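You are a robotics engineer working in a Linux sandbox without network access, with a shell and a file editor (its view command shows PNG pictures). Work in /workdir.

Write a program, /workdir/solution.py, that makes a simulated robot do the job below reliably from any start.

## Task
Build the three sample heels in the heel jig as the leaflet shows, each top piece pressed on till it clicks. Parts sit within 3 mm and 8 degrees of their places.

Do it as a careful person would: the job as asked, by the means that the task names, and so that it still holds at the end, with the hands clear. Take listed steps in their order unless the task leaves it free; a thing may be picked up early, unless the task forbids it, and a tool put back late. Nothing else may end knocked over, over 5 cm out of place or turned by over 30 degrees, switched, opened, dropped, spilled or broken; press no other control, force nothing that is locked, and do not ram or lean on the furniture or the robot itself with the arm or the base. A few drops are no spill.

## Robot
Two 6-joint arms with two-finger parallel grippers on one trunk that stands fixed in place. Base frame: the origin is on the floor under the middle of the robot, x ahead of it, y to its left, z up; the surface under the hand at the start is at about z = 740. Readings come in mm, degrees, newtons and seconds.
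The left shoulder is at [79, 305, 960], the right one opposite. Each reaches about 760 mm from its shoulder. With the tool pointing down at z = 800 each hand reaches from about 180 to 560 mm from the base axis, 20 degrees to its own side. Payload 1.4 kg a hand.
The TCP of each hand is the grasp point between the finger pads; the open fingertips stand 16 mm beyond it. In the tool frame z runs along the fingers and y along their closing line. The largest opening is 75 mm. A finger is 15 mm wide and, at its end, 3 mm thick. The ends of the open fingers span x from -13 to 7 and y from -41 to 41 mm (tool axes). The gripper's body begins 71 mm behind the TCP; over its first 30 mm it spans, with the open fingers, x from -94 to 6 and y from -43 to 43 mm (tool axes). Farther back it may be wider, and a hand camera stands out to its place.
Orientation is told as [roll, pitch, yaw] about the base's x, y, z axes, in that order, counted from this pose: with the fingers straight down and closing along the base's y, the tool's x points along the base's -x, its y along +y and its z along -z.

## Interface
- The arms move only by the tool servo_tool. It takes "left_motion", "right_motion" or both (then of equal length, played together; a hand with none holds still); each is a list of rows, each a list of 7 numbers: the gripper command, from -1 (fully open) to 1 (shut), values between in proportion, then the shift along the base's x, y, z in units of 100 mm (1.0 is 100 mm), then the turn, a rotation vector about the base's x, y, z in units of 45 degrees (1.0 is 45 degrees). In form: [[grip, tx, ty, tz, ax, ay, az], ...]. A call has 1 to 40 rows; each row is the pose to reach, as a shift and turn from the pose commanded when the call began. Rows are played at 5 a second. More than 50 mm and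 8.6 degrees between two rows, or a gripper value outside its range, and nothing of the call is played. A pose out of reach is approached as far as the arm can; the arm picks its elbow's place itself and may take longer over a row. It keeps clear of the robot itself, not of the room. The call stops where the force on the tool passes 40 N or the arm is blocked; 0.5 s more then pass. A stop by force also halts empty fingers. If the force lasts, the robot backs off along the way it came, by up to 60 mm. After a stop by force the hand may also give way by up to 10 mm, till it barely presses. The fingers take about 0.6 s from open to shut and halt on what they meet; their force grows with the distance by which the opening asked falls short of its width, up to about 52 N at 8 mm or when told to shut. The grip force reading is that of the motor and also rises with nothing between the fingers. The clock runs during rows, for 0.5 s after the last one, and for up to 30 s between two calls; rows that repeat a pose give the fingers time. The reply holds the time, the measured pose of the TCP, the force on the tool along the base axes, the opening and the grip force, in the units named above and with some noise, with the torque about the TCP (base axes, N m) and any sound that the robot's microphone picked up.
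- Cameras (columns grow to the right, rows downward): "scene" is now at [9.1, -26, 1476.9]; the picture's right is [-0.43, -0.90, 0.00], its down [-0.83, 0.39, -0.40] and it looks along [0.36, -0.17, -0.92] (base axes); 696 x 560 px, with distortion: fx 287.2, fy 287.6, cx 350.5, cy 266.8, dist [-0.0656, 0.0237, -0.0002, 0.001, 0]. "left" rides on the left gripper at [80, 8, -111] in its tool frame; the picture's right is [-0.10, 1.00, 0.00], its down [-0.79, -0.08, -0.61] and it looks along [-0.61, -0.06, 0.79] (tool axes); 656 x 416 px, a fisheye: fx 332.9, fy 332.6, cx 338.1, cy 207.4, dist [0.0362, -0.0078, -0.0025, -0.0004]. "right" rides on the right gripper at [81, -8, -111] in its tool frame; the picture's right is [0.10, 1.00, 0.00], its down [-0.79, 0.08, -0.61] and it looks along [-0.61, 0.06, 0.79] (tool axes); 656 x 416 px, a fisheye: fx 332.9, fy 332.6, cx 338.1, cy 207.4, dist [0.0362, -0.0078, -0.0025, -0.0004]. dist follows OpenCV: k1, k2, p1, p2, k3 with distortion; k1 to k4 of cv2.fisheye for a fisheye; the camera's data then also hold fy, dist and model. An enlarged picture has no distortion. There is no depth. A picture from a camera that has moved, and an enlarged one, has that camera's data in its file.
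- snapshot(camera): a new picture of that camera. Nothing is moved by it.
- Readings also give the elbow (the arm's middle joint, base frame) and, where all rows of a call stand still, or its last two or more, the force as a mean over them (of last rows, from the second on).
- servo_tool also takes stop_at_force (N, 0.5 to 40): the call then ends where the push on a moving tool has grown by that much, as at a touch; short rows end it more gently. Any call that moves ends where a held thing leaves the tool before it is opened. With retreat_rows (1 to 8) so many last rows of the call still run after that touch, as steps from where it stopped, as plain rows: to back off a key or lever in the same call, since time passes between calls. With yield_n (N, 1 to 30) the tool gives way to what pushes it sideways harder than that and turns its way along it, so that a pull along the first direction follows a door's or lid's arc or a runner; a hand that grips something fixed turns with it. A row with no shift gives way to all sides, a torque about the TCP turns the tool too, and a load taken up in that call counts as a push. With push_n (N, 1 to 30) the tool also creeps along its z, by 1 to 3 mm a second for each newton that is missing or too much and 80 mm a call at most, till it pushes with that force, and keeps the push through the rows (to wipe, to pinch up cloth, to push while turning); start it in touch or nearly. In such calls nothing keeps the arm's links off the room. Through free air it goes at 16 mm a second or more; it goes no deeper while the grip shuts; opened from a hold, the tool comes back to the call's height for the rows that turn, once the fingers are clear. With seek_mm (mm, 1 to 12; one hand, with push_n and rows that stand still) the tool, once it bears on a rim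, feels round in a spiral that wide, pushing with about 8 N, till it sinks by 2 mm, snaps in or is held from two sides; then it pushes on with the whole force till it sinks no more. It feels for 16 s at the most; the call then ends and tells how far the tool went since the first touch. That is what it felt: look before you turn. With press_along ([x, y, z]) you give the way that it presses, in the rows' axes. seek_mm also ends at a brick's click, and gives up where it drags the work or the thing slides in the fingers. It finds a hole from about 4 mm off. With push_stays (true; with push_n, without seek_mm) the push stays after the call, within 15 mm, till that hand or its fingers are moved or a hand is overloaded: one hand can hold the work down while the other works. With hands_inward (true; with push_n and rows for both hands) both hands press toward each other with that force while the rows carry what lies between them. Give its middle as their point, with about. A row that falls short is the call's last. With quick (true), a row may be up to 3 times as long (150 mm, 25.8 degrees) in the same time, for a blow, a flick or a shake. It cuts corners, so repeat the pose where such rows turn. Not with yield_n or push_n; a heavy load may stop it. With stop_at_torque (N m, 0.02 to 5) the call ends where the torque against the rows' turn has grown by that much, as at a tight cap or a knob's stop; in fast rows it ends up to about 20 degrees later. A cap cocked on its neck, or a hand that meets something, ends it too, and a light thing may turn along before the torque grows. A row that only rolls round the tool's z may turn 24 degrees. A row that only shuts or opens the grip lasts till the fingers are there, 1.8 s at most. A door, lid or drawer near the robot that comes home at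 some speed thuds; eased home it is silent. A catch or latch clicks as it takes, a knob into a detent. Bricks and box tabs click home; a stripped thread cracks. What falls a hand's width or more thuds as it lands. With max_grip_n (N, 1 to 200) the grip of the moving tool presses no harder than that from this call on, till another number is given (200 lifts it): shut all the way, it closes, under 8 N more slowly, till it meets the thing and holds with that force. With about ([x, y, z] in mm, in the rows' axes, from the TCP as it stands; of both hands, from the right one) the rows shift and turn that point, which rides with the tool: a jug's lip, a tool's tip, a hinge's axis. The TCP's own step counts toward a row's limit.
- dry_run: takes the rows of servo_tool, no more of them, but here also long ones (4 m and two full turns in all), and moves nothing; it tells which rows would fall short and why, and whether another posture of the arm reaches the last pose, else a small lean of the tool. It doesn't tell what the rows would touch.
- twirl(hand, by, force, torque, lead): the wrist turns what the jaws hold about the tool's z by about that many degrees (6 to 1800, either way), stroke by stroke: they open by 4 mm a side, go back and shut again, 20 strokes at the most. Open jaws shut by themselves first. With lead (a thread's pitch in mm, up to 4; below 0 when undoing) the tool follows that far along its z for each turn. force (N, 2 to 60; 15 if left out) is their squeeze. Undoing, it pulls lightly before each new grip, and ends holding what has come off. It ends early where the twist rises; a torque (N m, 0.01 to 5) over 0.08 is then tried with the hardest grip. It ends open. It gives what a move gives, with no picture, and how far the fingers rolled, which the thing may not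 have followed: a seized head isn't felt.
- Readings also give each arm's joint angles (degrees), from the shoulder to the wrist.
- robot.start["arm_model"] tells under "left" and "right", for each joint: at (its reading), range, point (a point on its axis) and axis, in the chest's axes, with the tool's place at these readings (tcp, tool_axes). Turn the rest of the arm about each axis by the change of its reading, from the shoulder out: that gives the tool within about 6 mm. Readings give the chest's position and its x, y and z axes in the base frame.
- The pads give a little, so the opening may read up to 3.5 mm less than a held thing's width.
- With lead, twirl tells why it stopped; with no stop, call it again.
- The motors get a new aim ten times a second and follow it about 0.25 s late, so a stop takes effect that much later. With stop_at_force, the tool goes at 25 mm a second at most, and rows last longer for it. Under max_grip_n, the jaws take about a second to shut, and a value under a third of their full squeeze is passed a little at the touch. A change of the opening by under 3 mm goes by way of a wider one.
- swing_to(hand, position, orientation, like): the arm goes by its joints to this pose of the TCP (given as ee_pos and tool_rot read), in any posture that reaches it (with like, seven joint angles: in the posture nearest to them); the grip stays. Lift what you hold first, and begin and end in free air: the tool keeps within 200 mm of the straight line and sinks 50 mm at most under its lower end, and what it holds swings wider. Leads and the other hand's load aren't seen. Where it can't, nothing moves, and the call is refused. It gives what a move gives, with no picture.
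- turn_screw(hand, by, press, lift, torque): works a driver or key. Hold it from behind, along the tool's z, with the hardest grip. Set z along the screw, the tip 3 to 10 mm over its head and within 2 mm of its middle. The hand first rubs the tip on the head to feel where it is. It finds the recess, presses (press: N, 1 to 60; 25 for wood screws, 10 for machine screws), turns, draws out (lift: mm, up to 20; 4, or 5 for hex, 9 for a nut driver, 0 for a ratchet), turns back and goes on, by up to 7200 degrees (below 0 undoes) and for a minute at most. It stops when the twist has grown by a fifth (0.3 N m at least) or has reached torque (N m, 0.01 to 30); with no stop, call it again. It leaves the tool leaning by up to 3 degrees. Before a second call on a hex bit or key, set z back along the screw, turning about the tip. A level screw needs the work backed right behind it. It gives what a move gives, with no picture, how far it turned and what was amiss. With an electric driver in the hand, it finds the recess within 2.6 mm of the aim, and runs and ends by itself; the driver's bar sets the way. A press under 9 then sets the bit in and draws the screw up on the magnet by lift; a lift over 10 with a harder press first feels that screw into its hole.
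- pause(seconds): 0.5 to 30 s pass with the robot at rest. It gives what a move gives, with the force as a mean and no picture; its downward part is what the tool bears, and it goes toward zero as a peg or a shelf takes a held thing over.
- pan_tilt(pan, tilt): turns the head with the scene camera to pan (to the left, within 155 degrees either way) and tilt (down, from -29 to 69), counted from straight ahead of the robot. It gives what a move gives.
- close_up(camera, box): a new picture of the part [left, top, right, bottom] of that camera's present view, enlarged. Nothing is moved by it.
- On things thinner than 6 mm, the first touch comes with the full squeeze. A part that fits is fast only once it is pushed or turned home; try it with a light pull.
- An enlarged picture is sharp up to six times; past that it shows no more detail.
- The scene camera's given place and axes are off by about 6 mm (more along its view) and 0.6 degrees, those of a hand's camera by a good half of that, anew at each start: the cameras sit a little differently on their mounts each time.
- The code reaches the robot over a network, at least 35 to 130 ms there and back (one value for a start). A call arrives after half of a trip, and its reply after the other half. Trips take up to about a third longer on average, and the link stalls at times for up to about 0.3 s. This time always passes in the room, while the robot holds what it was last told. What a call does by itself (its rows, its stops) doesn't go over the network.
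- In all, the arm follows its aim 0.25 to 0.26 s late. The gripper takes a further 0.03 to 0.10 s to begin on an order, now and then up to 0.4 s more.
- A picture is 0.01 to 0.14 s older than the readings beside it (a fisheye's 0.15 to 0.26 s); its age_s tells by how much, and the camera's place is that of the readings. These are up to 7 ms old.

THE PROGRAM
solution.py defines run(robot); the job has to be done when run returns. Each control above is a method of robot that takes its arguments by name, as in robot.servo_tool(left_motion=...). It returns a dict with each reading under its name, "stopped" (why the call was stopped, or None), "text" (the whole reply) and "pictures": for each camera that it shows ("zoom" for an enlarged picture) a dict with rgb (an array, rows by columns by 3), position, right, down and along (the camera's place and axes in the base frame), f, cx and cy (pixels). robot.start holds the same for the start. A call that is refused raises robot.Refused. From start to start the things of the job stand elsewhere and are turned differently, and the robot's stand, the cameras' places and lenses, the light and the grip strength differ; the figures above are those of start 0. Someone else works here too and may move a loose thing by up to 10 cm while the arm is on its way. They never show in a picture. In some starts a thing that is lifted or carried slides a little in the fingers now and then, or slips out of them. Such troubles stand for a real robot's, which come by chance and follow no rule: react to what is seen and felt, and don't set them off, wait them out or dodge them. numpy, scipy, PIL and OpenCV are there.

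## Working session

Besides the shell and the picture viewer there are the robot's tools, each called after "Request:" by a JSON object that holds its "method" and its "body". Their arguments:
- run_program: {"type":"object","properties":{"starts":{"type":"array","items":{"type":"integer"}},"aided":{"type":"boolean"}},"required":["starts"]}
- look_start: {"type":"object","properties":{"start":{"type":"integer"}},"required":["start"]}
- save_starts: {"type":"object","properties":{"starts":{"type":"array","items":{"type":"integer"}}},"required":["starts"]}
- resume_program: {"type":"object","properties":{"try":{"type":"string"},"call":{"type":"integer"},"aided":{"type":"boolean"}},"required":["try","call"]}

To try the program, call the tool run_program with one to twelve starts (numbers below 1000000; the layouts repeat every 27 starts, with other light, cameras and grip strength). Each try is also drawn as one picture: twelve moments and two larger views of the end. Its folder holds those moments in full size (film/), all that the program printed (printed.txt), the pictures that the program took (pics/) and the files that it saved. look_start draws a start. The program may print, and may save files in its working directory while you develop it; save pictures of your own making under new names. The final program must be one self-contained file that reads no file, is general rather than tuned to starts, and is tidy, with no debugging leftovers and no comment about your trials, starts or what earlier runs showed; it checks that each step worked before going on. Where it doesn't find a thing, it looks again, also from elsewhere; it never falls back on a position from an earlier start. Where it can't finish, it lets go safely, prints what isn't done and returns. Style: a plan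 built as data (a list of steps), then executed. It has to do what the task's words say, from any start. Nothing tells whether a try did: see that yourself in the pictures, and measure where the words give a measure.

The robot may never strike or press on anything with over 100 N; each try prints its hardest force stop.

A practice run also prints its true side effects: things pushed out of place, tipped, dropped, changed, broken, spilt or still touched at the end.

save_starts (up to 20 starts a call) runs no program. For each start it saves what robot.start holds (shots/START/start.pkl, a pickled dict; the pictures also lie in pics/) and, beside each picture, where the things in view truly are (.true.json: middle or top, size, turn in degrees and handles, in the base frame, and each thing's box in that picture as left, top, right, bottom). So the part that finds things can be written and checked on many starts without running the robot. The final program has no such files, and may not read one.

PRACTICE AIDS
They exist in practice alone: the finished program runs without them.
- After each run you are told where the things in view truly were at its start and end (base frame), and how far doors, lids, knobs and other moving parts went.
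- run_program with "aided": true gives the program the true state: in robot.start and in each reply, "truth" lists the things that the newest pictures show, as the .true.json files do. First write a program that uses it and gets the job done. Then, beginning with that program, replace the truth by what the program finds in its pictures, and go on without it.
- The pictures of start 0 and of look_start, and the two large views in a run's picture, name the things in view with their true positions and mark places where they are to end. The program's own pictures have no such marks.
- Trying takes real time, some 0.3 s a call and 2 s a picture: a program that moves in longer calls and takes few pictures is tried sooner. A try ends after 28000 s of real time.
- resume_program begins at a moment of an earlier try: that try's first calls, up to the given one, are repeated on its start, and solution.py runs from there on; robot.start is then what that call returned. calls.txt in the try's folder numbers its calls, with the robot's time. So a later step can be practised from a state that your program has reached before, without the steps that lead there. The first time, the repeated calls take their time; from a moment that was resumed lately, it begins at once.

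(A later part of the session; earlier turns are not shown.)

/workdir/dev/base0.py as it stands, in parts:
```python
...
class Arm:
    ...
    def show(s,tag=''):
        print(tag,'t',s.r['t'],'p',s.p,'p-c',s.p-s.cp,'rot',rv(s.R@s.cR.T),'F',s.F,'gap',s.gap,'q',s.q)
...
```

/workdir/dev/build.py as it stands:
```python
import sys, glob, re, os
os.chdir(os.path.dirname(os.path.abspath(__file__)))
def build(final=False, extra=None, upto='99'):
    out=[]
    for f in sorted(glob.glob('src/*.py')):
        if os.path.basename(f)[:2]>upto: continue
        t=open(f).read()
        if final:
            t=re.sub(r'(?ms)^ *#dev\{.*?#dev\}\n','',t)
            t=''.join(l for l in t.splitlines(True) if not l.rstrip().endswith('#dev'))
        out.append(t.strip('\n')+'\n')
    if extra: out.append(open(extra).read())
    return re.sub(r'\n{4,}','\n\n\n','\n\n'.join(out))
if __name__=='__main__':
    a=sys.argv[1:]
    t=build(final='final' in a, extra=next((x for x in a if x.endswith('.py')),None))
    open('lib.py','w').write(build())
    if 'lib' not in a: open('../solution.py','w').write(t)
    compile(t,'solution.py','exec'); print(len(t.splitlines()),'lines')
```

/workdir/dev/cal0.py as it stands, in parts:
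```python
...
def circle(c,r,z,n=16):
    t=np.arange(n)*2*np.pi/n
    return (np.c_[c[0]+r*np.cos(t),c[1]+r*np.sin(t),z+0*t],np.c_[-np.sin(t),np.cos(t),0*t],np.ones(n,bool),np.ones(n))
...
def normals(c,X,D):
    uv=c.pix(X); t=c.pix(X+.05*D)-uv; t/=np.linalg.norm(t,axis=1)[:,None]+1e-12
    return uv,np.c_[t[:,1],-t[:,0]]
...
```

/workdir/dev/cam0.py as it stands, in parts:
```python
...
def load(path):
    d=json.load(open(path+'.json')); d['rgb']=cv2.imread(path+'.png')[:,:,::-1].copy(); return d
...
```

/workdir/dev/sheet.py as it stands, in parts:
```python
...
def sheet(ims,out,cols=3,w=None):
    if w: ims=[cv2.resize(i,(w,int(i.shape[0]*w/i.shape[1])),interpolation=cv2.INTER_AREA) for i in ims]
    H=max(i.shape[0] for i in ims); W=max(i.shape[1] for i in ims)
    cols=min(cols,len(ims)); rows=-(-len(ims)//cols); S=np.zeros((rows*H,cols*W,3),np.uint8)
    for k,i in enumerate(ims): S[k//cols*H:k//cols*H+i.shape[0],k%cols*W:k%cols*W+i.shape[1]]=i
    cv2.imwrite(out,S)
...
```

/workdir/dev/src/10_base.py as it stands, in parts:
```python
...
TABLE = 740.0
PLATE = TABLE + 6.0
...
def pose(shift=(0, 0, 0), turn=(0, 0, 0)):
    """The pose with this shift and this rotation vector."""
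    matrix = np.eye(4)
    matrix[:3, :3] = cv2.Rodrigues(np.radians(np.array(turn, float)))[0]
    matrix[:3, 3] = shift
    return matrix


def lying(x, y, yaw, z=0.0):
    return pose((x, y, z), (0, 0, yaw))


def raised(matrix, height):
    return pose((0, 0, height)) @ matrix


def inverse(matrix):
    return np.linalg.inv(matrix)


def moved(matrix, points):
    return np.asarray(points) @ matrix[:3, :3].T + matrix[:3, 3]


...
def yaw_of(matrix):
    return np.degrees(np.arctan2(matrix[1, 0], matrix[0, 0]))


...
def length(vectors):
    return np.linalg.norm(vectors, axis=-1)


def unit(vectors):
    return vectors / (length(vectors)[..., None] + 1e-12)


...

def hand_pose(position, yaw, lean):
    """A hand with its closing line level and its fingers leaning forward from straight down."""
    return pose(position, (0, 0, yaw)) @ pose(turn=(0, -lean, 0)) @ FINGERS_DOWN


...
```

```bash
cd /workdir/dev; cat > src/20_models.py <<'E'
# --------------------------------------------------------------------------------------- shapes

Edges = namedtuple('Edges', 'points tangents weights printed')


def edges_of(points, tangents, weights=1.0, printed=False):
    """Points on edges. A printed edge is dark on its left, seen from above."""
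    count = len(points)
    return Edges(np.array(points, float), unit(np.broadcast_to(tangents, (count, 3)).astype(float)),
                 np.broadcast_to(weights, count), np.full(count, printed))


def joined(pieces):
    return Edges(*(np.concatenate(column) for column in zip(*pieces)))


def stroke(start, end, spacing=2.0, weights=1.0, printed=False):
    start, end = np.array(start, float), np.array(end, float)
    count = max(2, int(length(end - start) / spacing))
    shares = (np.arange(count)[:, None] + 0.5) / count
    return edges_of(start + shares * (end - start), end - start, weights, printed)


def arc(centre, radius, angles, weights=1.0):
    cos, sin = np.cos(np.radians(angles)), np.sin(np.radians(angles))
    return edges_of(centre + radius * np.c_[cos, sin, 0 * cos], np.c_[-sin, cos, 0 * cos], weights)


def solid(points):
    """The faces of the convex body round these points, as rows of outward normal and offset."""
    return np.unique(ConvexHull(points).equations.round(4), axis=0)


def column(outline, bottom, top):
    return np.vstack([outline + (0, 0, bottom), outline + (0, 0, top)])


def behind(faces, eye, points, margin):
    """Which points the convex body, grown by the margin, hides from the eye."""
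    start = faces[:, :3] @ eye + faces[:, 3] - margin
    end = points @ faces[:, :3].T + faces[:, 3] - margin
    crossing = start / (start - end + 1e-12)
    enters = np.where(start > 0, crossing, 0).max(1)
    leaves = np.where(end > 0, crossing, 1).min(1)
    return ~((start > 0) & (end > 0)).any(1) & (enters < leaves)


PIN_PLACES, PIN_RADIUS, PIN_CHAMFER, HOLE_RADIUS = (-9.0, 9.0), 3.0, 1.25, 3.5


class Form:
    """A heel part. Its origin is at the bottom, midway between the pins; x points to the round end."""

    def __init__(self, name, colour, size, height, pins=0.0, holes=False):
        self.name, self.colour, self.height, self.pins, self.holes = name, colour, height, pins, holes
        self.top = max(height, pins)
        self.radius = 28.0 - 1.805 * size
        self.back = 24.0 - 0.72 * size
        self.hub = 8.0 - 0.615 * size
        self.bevel = 1.1 if pins else 0.12
        narrow, start = self.radius - 1.5, 3.0 - self.back
        flank = narrow + 1.5 * 3.0 / (self.back + self.hub)
        self.rim = joined([arc((self.hub, 0, 0), self.radius, np.linspace(-90, 90, 37)),
                           stroke((self.hub, self.radius, 0), (start, flank, 0)),
                           stroke((-self.back, narrow - 3, 0), (-self.back, 3 - narrow, 0)),
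                           stroke((start, -flank, 0), (self.hub, -self.radius, 0))])
        corners = [(-self.back + inset, side * (narrow - 1.5 + inset), 0) for side in (-1, 1) for inset in (0, 1.5)]
        self.outline = np.vstack([self.rim.points[:37:3], corners])
        self.corners = column(self.outline, 0, height)
        self.faces = solid(self.outline[:, :2])
        self.solids = [(solid(self.corners), -0.3 - 0.6 * self.bevel)]
        for x in PIN_PLACES if pins else ():
            ring = arc((x, 0, 0), PIN_RADIUS, np.arange(0, 360, 30)).points
            self.solids.append((solid(column(ring, height, pins - PIN_CHAMFER)), -0.3))

    def distance(self, points):
        """How far the points, seen from above, lie outside the outline."""
        return (points[..., :2] @ self.faces[:, :2].T + self.faces[:, 2]).max(-1)

    def edges(self, eye):
        points, tangents = self.rim.points, self.rim.tangents
        outward = np.cross(tangents, (0, 0, 1))
        ahead = ((eye - points) * outward).sum(1)
        sight = unit(np.c_[ahead, np.full(len(ahead), eye[2] - self.height)])
        facing = sight[:, 0] > 0.15
        normal = np.where(ahead[:, None] > 0, np.sqrt(0.5), sight[:, ::-1] * (1, -1))
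        rounding = self.bevel * (normal - 1)
        upper = points + outward * rounding[:, :1] + np.outer(self.height + rounding[:, 1], (0, 0, 1))
        upper_weights = np.where(ahead < 0, 1.0, facing * (0.2 if self.pins else 0.6))
        pieces = [edges_of(upper, tangents, upper_weights), edges_of(points, tangents, 1.0 * facing)]
        for x in PIN_PLACES:
            if self.holes:
                pieces.append(arc((x, 0, self.height), HOLE_RADIUS, np.arange(0, 360, 24)))
            elif self.pins:
                towards = np.degrees(np.arctan2(eye[1], eye[0] - x))
                for foot in arc((x, 0, 0), PIN_RADIUS, towards + np.array([-90, 90])).points:
                    pieces.append(stroke(foot + (0, 0, self.height + 1), foot + (0, 0, self.pins - 2)))
                pieces.append(arc((x, 0, self.height), PIN_RADIUS, towards + np.linspace(-60, 60, 5)))
                pieces.append(arc((x, 0, self.pins), PIN_RADIUS - PIN_CHAMFER, towards + np.array([150, 180, 210])))
        return joined(pieces)


# The straight edges of the letters of LOW, MEDIUM and HIGH on the jig: from x, y to x, y.
LETTERING = np.array([
    (-35.3, 104.47, -46.0, 104.47), (-44.0, 102.3, -35.5, 102.3), (-46.62, 103.9, -46.62, 96.4),
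    (-44.79, 96.5, -44.79, 101.7), (-35.4, 81.32, -46.0, 78.58), (-43.5, 77.26, -35.5, 79.02),
    (-35.4, 74.89, -43.5, 76.68), (-45.9, 75.52, -38.2, 73.73), (-38.2, 73.2, -45.9, 71.38),
    (-42.9, 70.23, -35.5, 71.91), (-35.6, 67.88, -43.4, 69.57), (-46.0, 68.29, -35.4, 65.52),
    (-37.5, 22.6, -43.8, 22.6), (-43.7, 21.35, -39.4, 21.35), (-39.4, 16.01, -43.7, 16.01),
    (-43.8, 14.74, -37.4, 14.74), (-37.4, 13.05, -43.8, 13.05), (-36.78, 7.7, -36.78, 12.4),
    (-44.47, 12.5, -44.47, 7.4), (-39.96, 8.2, -39.96, 10.9), (-37.96, 11.0, -37.96, 7.8),
    (-41.14, 10.8, -41.14, 7.9), (-43.3, 7.5, -43.3, 10.7), (-37.4, 5.21, -43.8, 5.21),
    (-42.8, 3.76, -38.8, 3.76), (-44.47, 4.6, -44.47, 2.2), (-36.78, 1.6, -36.78, 4.5),
    (-37.6, -2.98, -43.7, -2.98), (-43.6, -4.43, -37.7, -4.43), (-37.5, -6.26, -41.3, -6.26),
    (-42.0, -7.7, -37.6, -7.7), (-37.6, -11.52, -41.4, -11.52), (-41.7, -12.98, -37.5, -12.98),
    (-37.5, -14.53, -43.8, -14.53), (-43.7, -15.77, -39.1, -15.77), (-39.3, -21.11, -43.7, -21.11),
    (-43.8, -22.37, -37.4, -22.37), (-35.4, -64.73, -46.0, -64.73), (-46.0, -67.06, -42.1, -67.06),
    (-38.7, -67.06, -35.5, -67.06), (-41.48, -67.8, -41.48, -71.5), (-39.61, -71.8, -39.61, -68.0),
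    (-35.5, -72.48, -39.0, -72.48), (-42.4, -72.48, -46.0, -72.48), (-46.1, -74.76, -35.5, -74.76),
    (-35.5, -77.27, -46.1, -77.27), (-45.9, -79.62, -35.3, -79.62), (-40.44, -92.6, -40.44, -88.8),
    (-44.2, -93.24, -41.1, -93.24), (-35.4, -95.68, -46.0, -95.68), (-46.0, -98.04, -42.4, -98.04),
    (-39.0, -98.04, -35.4, -98.04), (-39.61, -102.6, -39.61, -98.8), (-41.48, -98.9, -41.48, -102.8),
    (-35.4, -103.43, -38.8, -103.43), (-42.1, -103.43, -45.9, -103.43), (-46.1, -105.75, -35.4, -105.75)])


class JigForm:
    """The jig. Its origin is the middle of the plate's top; x points the way the round ends do."""
    half = np.array([52.4, 144.7])
    top = 5.0
    outline = np.array([(1, 1, 0), (1, -1, 0), (-1, -1, 0), (-1, 1, 0)]) * (*half, 0)
    corners = column(outline, TABLE - PLATE, 0)
    solids = []

    def distance(self, points):
        return (np.abs(points[..., :2]) - self.half).max(-1)

    def edges(self, eye):
        x, y = self.half
        pieces = [stroke((a, b, 0), (c, d, 0), 1.5, 0.7, True) for a, b, c, d in LETTERING]
        pieces.append(stroke((x, 3 - y, 0), (x, y - 3, 0), 3.0))
        pieces += [stroke((x - 3, side * y, 0), (3 - x, side * y, 0), 3.0)
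                   for side in (-1, 1) if side * eye[1] < y - 10]
        return joined(pieces)


class Fingers:
    """The fingers at one opening, in the tool frame."""
    # Each slice: its z, its least and greatest x, and the finger's thickness there.
    slices = [(16, -6.7, 4.0, 3.0), (2.1, -20.0, 4.3, 5.3), (-14, -34.5, 4.7, 8.0), (-60, -76.0, 6.0, 30.0)]

    def __init__(self, gap):
        self.gap = gap
        self.rings = np.array([[[(x, side * (gap / 2 + y), z) for x in (low, high) for y in (0, thick)]
                                for z, low, high, thick in self.slices] for side in (-1, 1)])
        self.solids = []

    def screen(self):
        """The same fingers as something that hides what lies behind them."""
        self.solids = [(solid(finger[first:last].reshape(-1, 3)), 1.5)
                       for finger in self.rings for first, last in ((0, 3), (2, 4))]
        return self

    def edges(self, eye):
        pieces = []
        for side in (-1, 1):
            line = np.array([(4, 0, 16), (-6.7, 0, 16), (-20, 0.14, 2.1), (-43.5, 1.7, -24),
                             (4, 2.97, 16), (4.68, 8.0, -14)])
            line = (line + (0, self.gap / 2, 0)) * (1, side, 1)
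            for a, b in ((0, 1), (1, 2), (2, 3), (4, 5)):
                trim = 0.12 * (line[b] - line[a])
                pieces.append(stroke(line[a] + trim, line[b] - trim, 1.5))
        return joined(pieces)


JIG = JigForm()
E
cat > src/30_vision.py <<'E'
# ------------------------------------------------------------------------------------- pictures

def sample(image, pixels):
    pixels = np.clip(pixels, -1e4, 1e4).astype(np.float32)
    return cv2.remap(image, pixels[..., 0], pixels[..., 1], cv2.INTER_LINEAR, borderMode=cv2.BORDER_REPLICATE)


class Picture:
    def __init__(self, data):
        self.image = cv2.GaussianBlur(data['rgb'].astype(np.float32), (0, 0), 0.7)
        self.size = np.array(self.image.shape[1::-1])
        left, _, right = np.linalg.svd(np.column_stack([data['right'], data['down'], data['along']]))
        self.pose = pose(data['position'])
        self.pose[:3, :3] = left @ right
        self.focal = np.array([data['f'], data.get('fy', data['f'])])
        self.centre = np.array([data['cx'], data['cy']])
        self.lens, self.bend = data.get('model'), data.get('dist')
        self.edge_maps = None

    def pixels(self, points):
        """Where points, given in the camera's frame, show."""
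        flat = points[..., :2] / np.maximum(points[..., 2:], 1e-3)
        radius = length(flat)[..., None] + 1e-9
        if self.lens == 'fisheye':
            angle = np.arctan(radius)
            flat = flat * angle / radius * (1 + sum(k * angle**(2 * n + 2) for n, k in enumerate(self.bend)))
        elif self.lens:
            flat = flat * (1 + self.bend[0] * radius**2 + self.bend[1] * radius**4)
        return flat * self.focal + self.centre

    def shows(self, pixels):
        return ((pixels > 4) & (pixels < self.size - 5)).all(-1)

    def box(self, points, margin):
        """The part of this picture that holds these points of the camera's frame."""
        pixels = self.pixels(points)
        low = np.clip(pixels.min(0) - margin, 0, self.size - 80)
        high = np.clip(pixels.max(0) + margin, low + 80, self.size)
        return [int(value) for value in (*low, *high)]

    def likely_shifts(self, pixels, normals, reach):
        """The shifts of these edge points, up to reach pixels, that put most of them on edges."""
        if self.edge_maps is None:
            half = cv2.pyrDown(self.image)
            slopes = [cv2.Sobel(half, -1, 1 - axis, axis) / 8 for axis in (0, 1)]
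            across = [length(np.cos(angle) * slopes[0] + np.sin(angle) * slopes[1])
                      for angle in np.arange(12) * np.pi / 12]
            clear = [np.maximum(across[n] - 2 * across[n - 6], 0).astype(np.float32) for n in range(12)]
            self.edge_maps = [cv2.GaussianBlur(cv2.dilate(m / (m + 3), np.ones((3, 3))), (0, 0), 1.2) for m in clear]
        reach = int(reach / 2)
        span = 2 * reach + 1
        maps = [np.pad(edge_map, reach) for edge_map in self.edge_maps]
        votes = np.zeros((span, span), np.float32)
        bins = np.round(np.arctan2(normals[:, 1], normals[:, 0]) * 12 / np.pi).astype(int) % 12
        for (u, v), index in zip(np.round(pixels / 2).astype(int), bins):
            votes += maps[index][v:v + span, u:u + span]
        rows, columns = np.nonzero((votes == cv2.dilate(votes, np.ones((7, 7)))) & (votes >= 0.7 * votes.max()))
        best = np.argsort(-votes[rows, columns])[:4]
        return 2.0 * (np.c_[columns, rows][best] - reach)

    def nearest_edges(self, pixels, normals, printed, scale):
        """How far along each normal the likeliest edge lies, and how strong it is."""
        steps = np.arange(-int(3 * scale) - 2, int(3 * scale) + 3.0)
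        line = pixels[:, None] + steps[:, None] * normals[:, None]
        sideways = normals[:, None, ::-1] * (-1.5, 1.5)
        profile = sum(sample(self.image, line + k * sideways) for k in (-1, 0, 1)) / 3
        change = (profile[:, 2:] - profile[:, :-2]) / 2
        slope = np.where(printed[:, None], np.maximum(-change.sum(2), 0) / np.sqrt(3), length(change))
        before, here, after = slope[:, :-2], slope[:, 1:-1], slope[:, 2:]
        peak = (here > before) & (here >= after) & (here > 1.5)
        offsets = steps[2:-2] + peak * 0.5 * (before - after) / np.minimum(before - 2 * here + after, -1e-6)
        best = np.arange(len(pixels)), (peak * np.sqrt(here) * np.exp(-0.5 * (offsets / scale)**2)).argmax(1)
        return offsets[best], (peak * here)[best]


Fit = namedtuple('Fit', 'values quality count')


class Sketch:
    """The visible edges of some bodies in a picture, and how they move with a few unknowns.

    bodies(values) lists forms with their poses in the camera's frame; screens only hide things.
    """

    def __init__(self, picture, bodies, values, screens):
        listed = bodies(values)
        nudged = [bodies(values + step) for step in 1e-3 * np.eye(len(values))]
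        pieces, rates = [], []
        for index, (form, place) in enumerate(listed):
            edges = form.edges(inverse(place)[:3, 3])
            points = moved(place, edges.points)
            pieces.append(edges._replace(points=points, tangents=edges.tangents @ place[:3, :3].T))
            rates.append(np.stack([1e3 * (moved(other[index][1], edges.points) - points) for other in nudged], -1))
        edges = joined(pieces)
        seen = (edges.weights > 0) & (edges.points[:, 2] > 20) & picture.shows(picture.pixels(edges.points))
        for form, place in [*listed, *screens]:
            back = inverse(place)
            for faces, margin in form.solids:
                seen[seen] = ~behind(faces, back[:3, 3], moved(back, edges.points[seen]), margin)
        points, tangents, self.weights, self.printed = (part[seen] for part in edges)
        self.pixels = picture.pixels(points)
        lens = np.stack([100 * (picture.pixels(points + step) - self.pixels) for step in 0.01 * np.eye(3)], -1)
        self.normals = unit(np.einsum('nij,nj->ni', lens, tangents))[:, ::-1] * (1, -1)
        self.rates = lens @ np.concatenate(rates)[seen]
        self.across = np.einsum('ni,nij->nj', self.normals, self.rates)
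        self.values = values

    def shifted(self, shift, spread):
        """The likeliest values that shift the whole sketch by so many pixels."""
        rates = self.rates.reshape(-1, len(spread))
        scale = 4.0 * len(self.pixels)
        wanted = np.tile(shift, len(self.pixels))
        return np.linalg.solve(rates.T @ rates / scale + np.diag(spread**-2), rates.T @ wanted / scale)

    def settle(self, picture, spread, scales):
        values = self.values
        for scale in scales:
            pixels = self.pixels + self.rates @ (values - self.values)
            offsets, strength = picture.nearest_edges(pixels, self.normals, self.printed, scale)
            wanted = offsets + self.across @ (values - self.values)
            trust = self.weights**2 * strength / (strength + 4) / (0.8 * scale)**2
            for _ in range(3):
                misses = wanted - self.across @ (values - self.values)
                weighted = self.across.T * trust / (1 + (2 * misses / scale)**2)
                values = values + np.linalg.solve(weighted @ self.across + np.diag(spread**-2),
                                                  weighted @ misses - values / spread**2)
        self.hits = (np.abs(misses) < 1.2) & (strength > 0)
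        return Fit(values, np.average(self.hits, weights=self.weights), len(self.hits))


def fit(picture, bodies, spread, screens=(), reach=20):
    """Finds the unknowns, each about zero with its spread, that lay the bodies' edges on the picture's."""
    spread = np.array(spread, float)
    best = Fit(0 * spread, 0.0, 0)
    first = Sketch(picture, bodies, best.values, screens)
    if len(first.pixels) < 25:
        return best
    kept = None  #dev
    for shift in picture.likely_shifts(first.pixels, first.normals, reach):
        found = Fit(first.shifted(shift, spread), 0.0, 0)
        for scales in ((5, 4, 3), (3, 2, 1.5), (1.5, 1.2)):
            sketch = Sketch(picture, bodies, found.values, screens)
            if len(sketch.pixels) < 25:
                break
            found = sketch.settle(picture, spread, scales)
        else:
            best = max(best, found, key=lambda candidate: candidate.quality)
            kept = sketch if best is found else kept  #dev
        if best.quality > 0.8:
            break
    dev_draw(picture, kept, best)  #dev
    return best


# The tones of the parts' tops, less the table's: log red / green, log blue / green, log brightness.
TONES = {'table': (0, 0, 0), 'orange': (0.64, -0.74, -0.08), 'tan': (0.31, -0.46, 0.28),
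         'brown': (0.47, -0.36, -0.46), 'cream': (0.20, -0.29, 0.47), 'red': (0.89, -0.21, -0.39),
         'grey': (0.13, -0.12, 0.02), 'black': (0.15, -0.13, -0.64)}
Sighting = namedtuple('Sighting', 'score pose')


class TopView:
    """A part of a picture redrawn as seen from above, one cell a millimetre, sorted by colour."""
    level = TABLE + 8

    def __init__(self, picture, low, high, screens=()):
        self.low, self.eye = np.array(low, float), picture.pose[:3, 3]
        x, y = np.meshgrid(np.arange(low[0], high[0]), np.arange(low[1], high[1]), indexing='ij')
        pixels = picture.pixels(moved(inverse(picture.pose), np.dstack([x, y, np.full(x.shape, self.level)])))
        self.seen = picture.shows(pixels)
        for points in screens:
            self.seen &= ~self.shadow(points, self.low, x.shape)
        logs = np.log(cv2.GaussianBlur(sample(picture.image, pixels), (0, 0), 0.8) + 6)
        tones = np.dstack([logs[..., 0] - logs[..., 1], logs[..., 2] - logs[..., 1], logs.mean(2)])
        blue = np.where(self.seen, tones[..., 1] - tones[..., 0], -9)
        bluest = np.percentile(blue[self.seen], 85) if self.seen.any() else -9
        plain = (np.abs(blue - bluest) < 0.1).astype(np.float32)[..., None]
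        overall = np.median(tones[plain[..., 0] > 0], axis=0)
        nearby = cv2.blur(plain, (91, 91))[..., None] + 0.02
        tones -= (cv2.blur(tones * plain, (91, 91)) + 0.02 * overall) / nearby
        misfits = np.stack([length((tones - tone) / (0.07, 0.07, 0.5 if name == 'table' else 0.22))
                            for name, tone in TONES.items()])
        self.colours = np.where(self.seen & (misfits.min(0) < 3.5), misfits.argmin(0), -1)
        self.table = self.colours == 0

    def shadow(self, points, low, shape):
        """The cells that the convex body round these points covers."""
        drop = (self.eye[2] - self.level) / np.maximum(self.eye[2] - points[:, 2:], 5)
        cells = (self.eye + (points - self.eye) * drop)[:, :2] - low
        hull = cv2.convexHull(np.round(16 * cells[:, ::-1]).astype(np.int32))
        return cv2.fillConvexPoly(np.zeros(shape, np.uint8), hull, 1, shift=4) > 0

    def evidence(self, colour):
        """Plus one where this colour shows and minus one on bare table."""
        return (self.colours == list(TONES).index(colour)).astype(np.float32) - self.table

    def spots(self, colour):
        """The middles of the patches of this colour that are about as big as a part."""
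        filled = cv2.GaussianBlur(np.maximum(self.evidence(colour), 0), (0, 0), 12)
        score = filled - cv2.GaussianBlur(1 - self.table.astype(np.float32), (0, 0), 50)
        peaks = (score == cv2.dilate(score, np.ones((41, 41)))) & (score > 0.05) & (filled > 0.35)
        return self.low + np.argwhere(peaks)

    def match(self, evidence, corners, spot, yaws, slack):
        """Where near the spot, and at which yaw, the body's shadow best covers the evidence."""
        half = int(length(corners[:, :2]).max()) + 22
        cell = np.round(spot - self.low).astype(int)
        window = np.pad(evidence, half + slack)[cell[0]:, cell[1]:][:2 * (half + slack), :2 * (half + slack)]
        spot, best = self.low + cell, Sighting(-1.0, None)
        for yaw in yaws:
            inside = self.shadow(moved(lying(*spot, yaw), corners), spot - half, (2 * half, 2 * half))
            ring = (cv2.dilate(inside.astype(np.uint8), np.ones((15, 15))) > 0) & ~inside
            pattern = (inside.astype(np.float32) - ring) / (inside.sum() + ring.sum())
            _, score, _, (dy, dx) = cv2.minMaxLoc(cv2.matchTemplate(window, pattern.astype(np.float32), cv2.TM_CCORR))
            if score > best.score:
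                best = Sighting(score, lying(*(spot + (dx, dy) - slack), yaw))
        return best

    def sightings(self, form):
        """The places where this form may lie, the likeliest first."""
        evidence, corners = self.evidence(form.colour), form.corners + (0, 0, TABLE)
        found = [self.match(evidence, corners, spot, range(-180, 180, 8), 14) for spot in self.spots(form.colour)]
        return sorted((Sighting(score, raised(place, TABLE)) for score, place in found if score > 0.4),
                      key=lambda sighting: -sighting.score)


def nudged(place, values):
    """A lying thing's pose, shifted along its own x and y and turned."""
    return place @ lying(*values[:3])


def refined(picture, form, place):
    """The pose of a lying thing as its edges in a picture of the head camera give it, and how well."""
    camera = inverse(picture.pose)
    found = fit(picture, lambda x: [(form, camera @ nudged(place, x) @ pose((0, 0, x[3]), (*x[4:], 0)))],
                (4, 4, 6, 2, 0.5, 0.5), reach=8)
    return Sighting(found.quality, nudged(place, found.values))
E
cat > src/15_dev.py <<'E'
#dev{
DEV = {'n': 0, 'tag': '', 'draw': True, 'log': [], 'dir': '.'}
def dev_draw(picture, sketch, found):
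    if not DEV['draw']: return
    if not hasattr(picture, 'dev'):
        DEV['n'] += 1; picture.dev = np.ascontiguousarray(picture.image[:, :, ::-1].clip(0, 255).astype(np.uint8)); picture.dev_n = DEV['n']; picture.dev_k = 0
    im = picture.dev
    if sketch is not None:
        for u, h in zip(sketch.pixels + sketch.rates @ (found.values - sketch.values), sketch.hits):
            cv2.circle(im, tuple((u * 16).round().astype(int).tolist()), 18, (0, 255, 0) if h else (0, 0, 255), -1, cv2.LINE_AA, 4)
    cv2.putText(im, '%s q%.2f n%d' % (DEV['tag'], found.quality, found.count), (5, 40 + 20 * picture.dev_k), 0, .55, (0, 255, 255), 1); picture.dev_k += 1
    cv2.imwrite('%s/fit%03d.jpg' % (DEV['dir'], picture.dev_n), im)
def note(*a):
    line = ' '.join('%.2f' % x if isinstance(x, float) else str(x) for x in a)
    with open(DEV['dir'] + '/notes.txt', 'a') as f: f.write('[%d] %s\n' % (DEV['n'], line))
#dev}
E
cat > src/35_leaflet.py <<'E'
# -------------------------------------------------------------------------------------- leaflet

LOW_SEAT = Form('low heel seat', 'black', 0, 14.05, pins=36.0)
MEDIUM_SEAT = Form('medium heel seat', 'grey', 0, 14.05, pins=44.0)
HIGH_SEAT = Form('high heel seat', 'orange', 0, 14.05, pins=52.0)
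LARGE = Form('large lift', 'tan', 1, 7.7, holes=True)
MIDDLING = Form('middling lift', 'brown', 2, 7.7, holes=True)
SMALL = Form('small lift', 'cream', 3, 7.7, holes=True)
TINY = Form('tiny lift', 'red', 4, 7.7, holes=True)
BLACK_TOP = Form('black top piece', 'black', 3, 8.85)
GREY_TOP = Form('grey top piece', 'grey', 4, 8.85)
ORANGE_TOP = Form('orange top piece', 'orange', 5, 8.85)

POCKETS = {'LOW': (2.0, 85.0), 'MEDIUM': (2.0, 0.0), 'HIGH': (2.0, -85.0)}
LAYER = 8.0

Step = namedtuple('Step', 'action form pocket')
PLAN = [
    Step('seat', LOW_SEAT, 'LOW'), Step('seat', MEDIUM_SEAT, 'MEDIUM'), Step('seat', HIGH_SEAT, 'HIGH'),
    Step('thread', LARGE, 'LOW'), Step('thread', LARGE, 'MEDIUM'), Step('thread', LARGE, 'HIGH'),
    Step('thread', MIDDLING, 'LOW'), Step('thread', MIDDLING, 'MEDIUM'), Step('thread', MIDDLING, 'HIGH'),
    Step('thread', SMALL, 'MEDIUM'), Step('thread', SMALL, 'HIGH'),
    Step('thread', TINY, 'HIGH'),
    Step('cap', BLACK_TOP, 'LOW'), Step('cap', GREY_TOP, 'MEDIUM'), Step('cap', ORANGE_TOP, 'HIGH'),
]
E
cat > t_survey.py <<'E'
import sys; from lib import *; import json,glob; from sheet import sheet
DEV['dir']='/tmp/f'; os.makedirs('/tmp/f',exist_ok=True)
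def truth(s):
    T={}
    for c in('scene','left','right'):
        for t in json.load(open(f'../shots/{s}/pics/000_{c}.true.json'))['things']: T[tuple(t['centre'])]=t
    out=[]
    for t in T.values():
        n=t['name']
        if n=='top piece': n={45:'black',42:'grey',38:'orange'}[int(t['size'][0])]+' top piece'
        f=next((p.form for p in PLAN if p.form.name==n),None)
        if f: out.append((f,lying(*t['centre'][:2],t['yaw']+90,TABLE)@pose((f.back-(f.back+f.hub+f.radius)/2,0,0))))
    return out
if __name__=='__main__':
  for d in sys.argv[1:]:
    s=int(d.split('start')[1].strip('/')); L=pickle.load(open(d+'/log.pkl','rb')); T=truth(s); t0=time.time()
    areas=[((x0,y0),(x1,y1)) for x0,x1 in((150,480),(420,830)) for y0,y1 in((-700,-190),(-260,260),(190,700))]
    ims=[]
    for z,(lo,hi) in zip(L['zooms'],areas):
        p=Picture(z); v=TopView(p,np.array(lo)-30,np.array(hi)+30)
        pal=np.array([[120,80,40],[0,120,255],[90,170,220],[20,50,100],[200,240,255],[0,0,200],[140,140,140],[10,10,10],[255,0,255]],np.uint8); ims.append(pal[v.colours][::-1,::-1].copy())
        for f in dict.fromkeys(p.form for p in PLAN):
            for sc,P in v.sightings(f):
                q,P2=refined(p,f,P); tf,tp=min(T,key=lambda t:length(t[1][:2,3]-P2[:2,3]))
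                print('%-17s %.2f q%.2f'%(f.name,sc,q),'OK ' if tf is f and length(tp[:2,3]-P2[:2,3])<25 else 'xx ',(P2-tp)[:2,3],round(yaw_of(P2@inverse(tp)),1),round(yaw_of(P@inverse(tp)),1))
    print(time.time()-t0); sheet(ims[::-1],'/tmp/s.png',3)
E
python3 build.py lib; python3 t_survey.py ../runs/007_start1
```

```text
583 lines
low heel seat     0.53 q0.37 xx  [ -44.32 -300.67] -54.4 -57.0
low heel seat     0.42 q0.19 xx  [-147.11 -122.09] 94.2 95.0
medium heel seat  0.55 q0.34 xx  [ -29.09 -364.6 ] -85.6 -89.0
medium heel seat  0.52 q0.34 xx  [ -90.89 -241.78] 94.0 95.0
medium heel seat  0.49 q0.25 xx  [-121.46 -449.07] -61.3 -65.0
medium heel seat  0.45 q0.54 xx  [-88.91 -58.14] 94.7 95.0
medium heel seat  0.44 q0.51 xx  [ -93.55 -144.49] 9.5 7.0
high heel seat    0.43 q0.98 OK  [-8.81  6.43] 0.2 -1.0
middling lift     0.51 q0.97 OK  [-16.06   5.78] -0.5 -1.0
black top piece   0.47 q0.48 xx  [ -56.7  -296.31] -144.2 -145.0
grey top piece    0.45 q0.37 xx  [-122.   -288.19] 127.2 127.0
grey top piece    0.42 q0.45 xx  [-88.97 -52.88] -175.1 -169.0
orange top piece  0.52 q0.68 xx  [-13.85   0.75] 87.9 95.0
low heel seat     0.46 q0.41 xx  [-13.31  -0.21] 152.6 154.0
medium heel seat  0.83 q0.96 OK  [-3.96 -0.41] -1.1 -1.0
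medium heel seat  0.60 q0.56 xx  [65.54 87.16] 95.1 98.0
medium heel seat  0.50 q0.33 xx  [-89.79 115.36] 4.2 7.0
medium heel seat  0.50 q0.33 xx  [-175.99  -14.19] 135.2 136.0
medium heel seat  0.40 q0.52 xx  [-11.54  -5.78] 25.6 30.0
high heel seat    0.81 q0.97 OK  [-7.77  5.55] 0.1 -1.0
middling lift     0.51 q0.94 OK  [-16.02   5.79] -0.3 -1.0
black top piece   0.82 q1.00 OK  [-10.23   3.81] -1.0 -6.0
grey top piece    0.87 q0.99 OK  [-7.72  2.55] -1.2 -2.0
grey top piece    0.60 q0.45 xx  [  1.89 -10.97] 98.9 95.0
grey top piece    0.57 q0.52 xx  [58.09 84.25] 95.2 98.0
orange top piece  0.86 q0.86 OK  [-6.65  0.03] -0.0 0.0
orange top piece  0.52 q0.54 xx  [-13.17   5.84] -177.6 -177.0
medium heel seat  0.83 q0.98 OK  [-3.9  -0.37] -1.0 7.0
medium heel seat  0.53 q0.32 xx  [-188.32   49.8 ] -48.3 -47.0
medium heel seat  0.53 q0.37 xx  [-126.32  -18.59] -25.4 -25.0
medium heel seat  0.49 q0.46 xx  [-128.24  135.15] 63.4 63.0
medium heel seat  0.46 q0.32 xx  [-191.48  173.4 ] 138.3 137.0
large lift        0.89 q0.79 OK  [-1.71 -1.23] -1.0 -1.0
small lift        0.90 q1.00 OK  [-4.44 -3.43] -0.6 0.0
tiny lift         0.87 q1.00 OK  [-1.18 -4.49] -1.6 1.0
black top piece   0.43 q0.65 xx  [-157.13  228.77] -82.5 -79.0
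grey top piece    0.59 q0.49 xx  [  1.57 -11.76] 93.2 87.0
grey top piece    0.44 q0.46 xx  [-184.33   42.54] -48.3 -47.0
grey top piece    0.44 q0.49 xx  [-134.28  141.79] 153.7 159.0
grey top piece    0.40 q0.58 xx  [-119.62   58.76] -133.4 -137.0
low heel seat     0.56 q0.35 xx  [ 295.15 -302.31] -56.5 -49.0
low heel seat     0.51 q0.26 xx  [ -54.62 -294.72] 124.1 127.0
low heel seat     0.47 q0.31 xx  [ 164.12 -301.19] -51.4 -49.0
medium heel seat  0.44 q0.34 xx  [  83.48 -294.65] 125.5 127.0
middling lift     0.87 q0.94 OK  [-15.97   5.58] -0.3 -1.0
black top piece   0.46 q0.49 xx  [ -56.99 -296.63] 125.4 127.0
black top piece   0.46 q0.44 xx  [ 297.93 -297.08] -142.8 -145.0
grey top piece    0.51 q0.47 xx  [  79.29 -287.86] 125.5 127.0
grey top piece    0.48 q0.61 xx  [ -13.82 -295.87] -144.4 -145.0
low heel seat     0.76 q0.92 OK  [-12.69  -2.23] -0.6 9.0
low heel seat     0.43 q0.38 xx  [-22.87   5.33] -1.0 2.0
medium heel seat  0.59 q0.45 xx  [-18.08  94.61] -134.2 -132.0
medium heel seat  0.51 q0.42 xx  [-98.36 -75.13] 95.1 95.0
large lift        0.89 q0.96 OK  [-13.5    2.26] -0.8 -4.0
middling lift     0.79 q0.92 OK  [-15.98   5.61] 0.2 -1.0
middling lift     0.41 q1.00 OK  [-11.09  -5.58] -0.3 -1.0
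small lift        0.89 q0.98 OK  [-14.95   0.46] -0.8 2.0
small lift        0.49 q0.45 xx  [103.44 -49.17] 75.3 82.0
small lift        0.47 q0.51 xx  [115.24  68.66] 46.6 48.0
small lift        0.45 q0.45 xx  [83.57 61.63] -80.2 -79.0
small lift        0.44 q0.38 xx  [113.61 -14.68] -44.8 -48.0
small lift        0.42 q0.36 xx  [227.42 -57.96] -11.8 -14.0
black top piece   0.69 q0.46 xx  [-11.01  -6.34] -93.4 -95.0
black top piece   0.66 q0.90 OK  [-10.19   3.84] -0.5 2.0
grey top piece    0.57 q0.47 xx  [-8.03 90.41] -45.7 -44.0
grey top piece    0.54 q0.56 xx  [-91.73 -66.38] 95.2 95.0
medium heel seat  0.50 q0.38 xx  [-98.12 -74.98] 94.4 95.0
large lift        0.89 q1.00 OK  [ -5.87 -10.2 ] -0.2 2.0
middling lift     0.88 q0.99 OK  [-8.22 -7.69] -0.9 -5.0
middling lift     0.88 q1.00 OK  [-9.13 -5.31] -0.6 -1.0
small lift        0.90 q1.00 OK  [-4.3 -3.4] -0.4 0.0
small lift        0.56 q0.45 xx  [87.58 10.65] 2.2 7.0
small lift        0.46 q0.42 xx  [115.36  68.8 ] 46.6 48.0
small lift        0.44 q0.49 xx  [195.49 -43.94] -50.2 -53.0
tiny lift         0.64 q0.99 OK  [-1.19 -4.53] -1.7 1.0
grey top piece    0.54 q0.50 xx  [-86.98 -67.61] -176.5 -177.0
11.971094131469727
```

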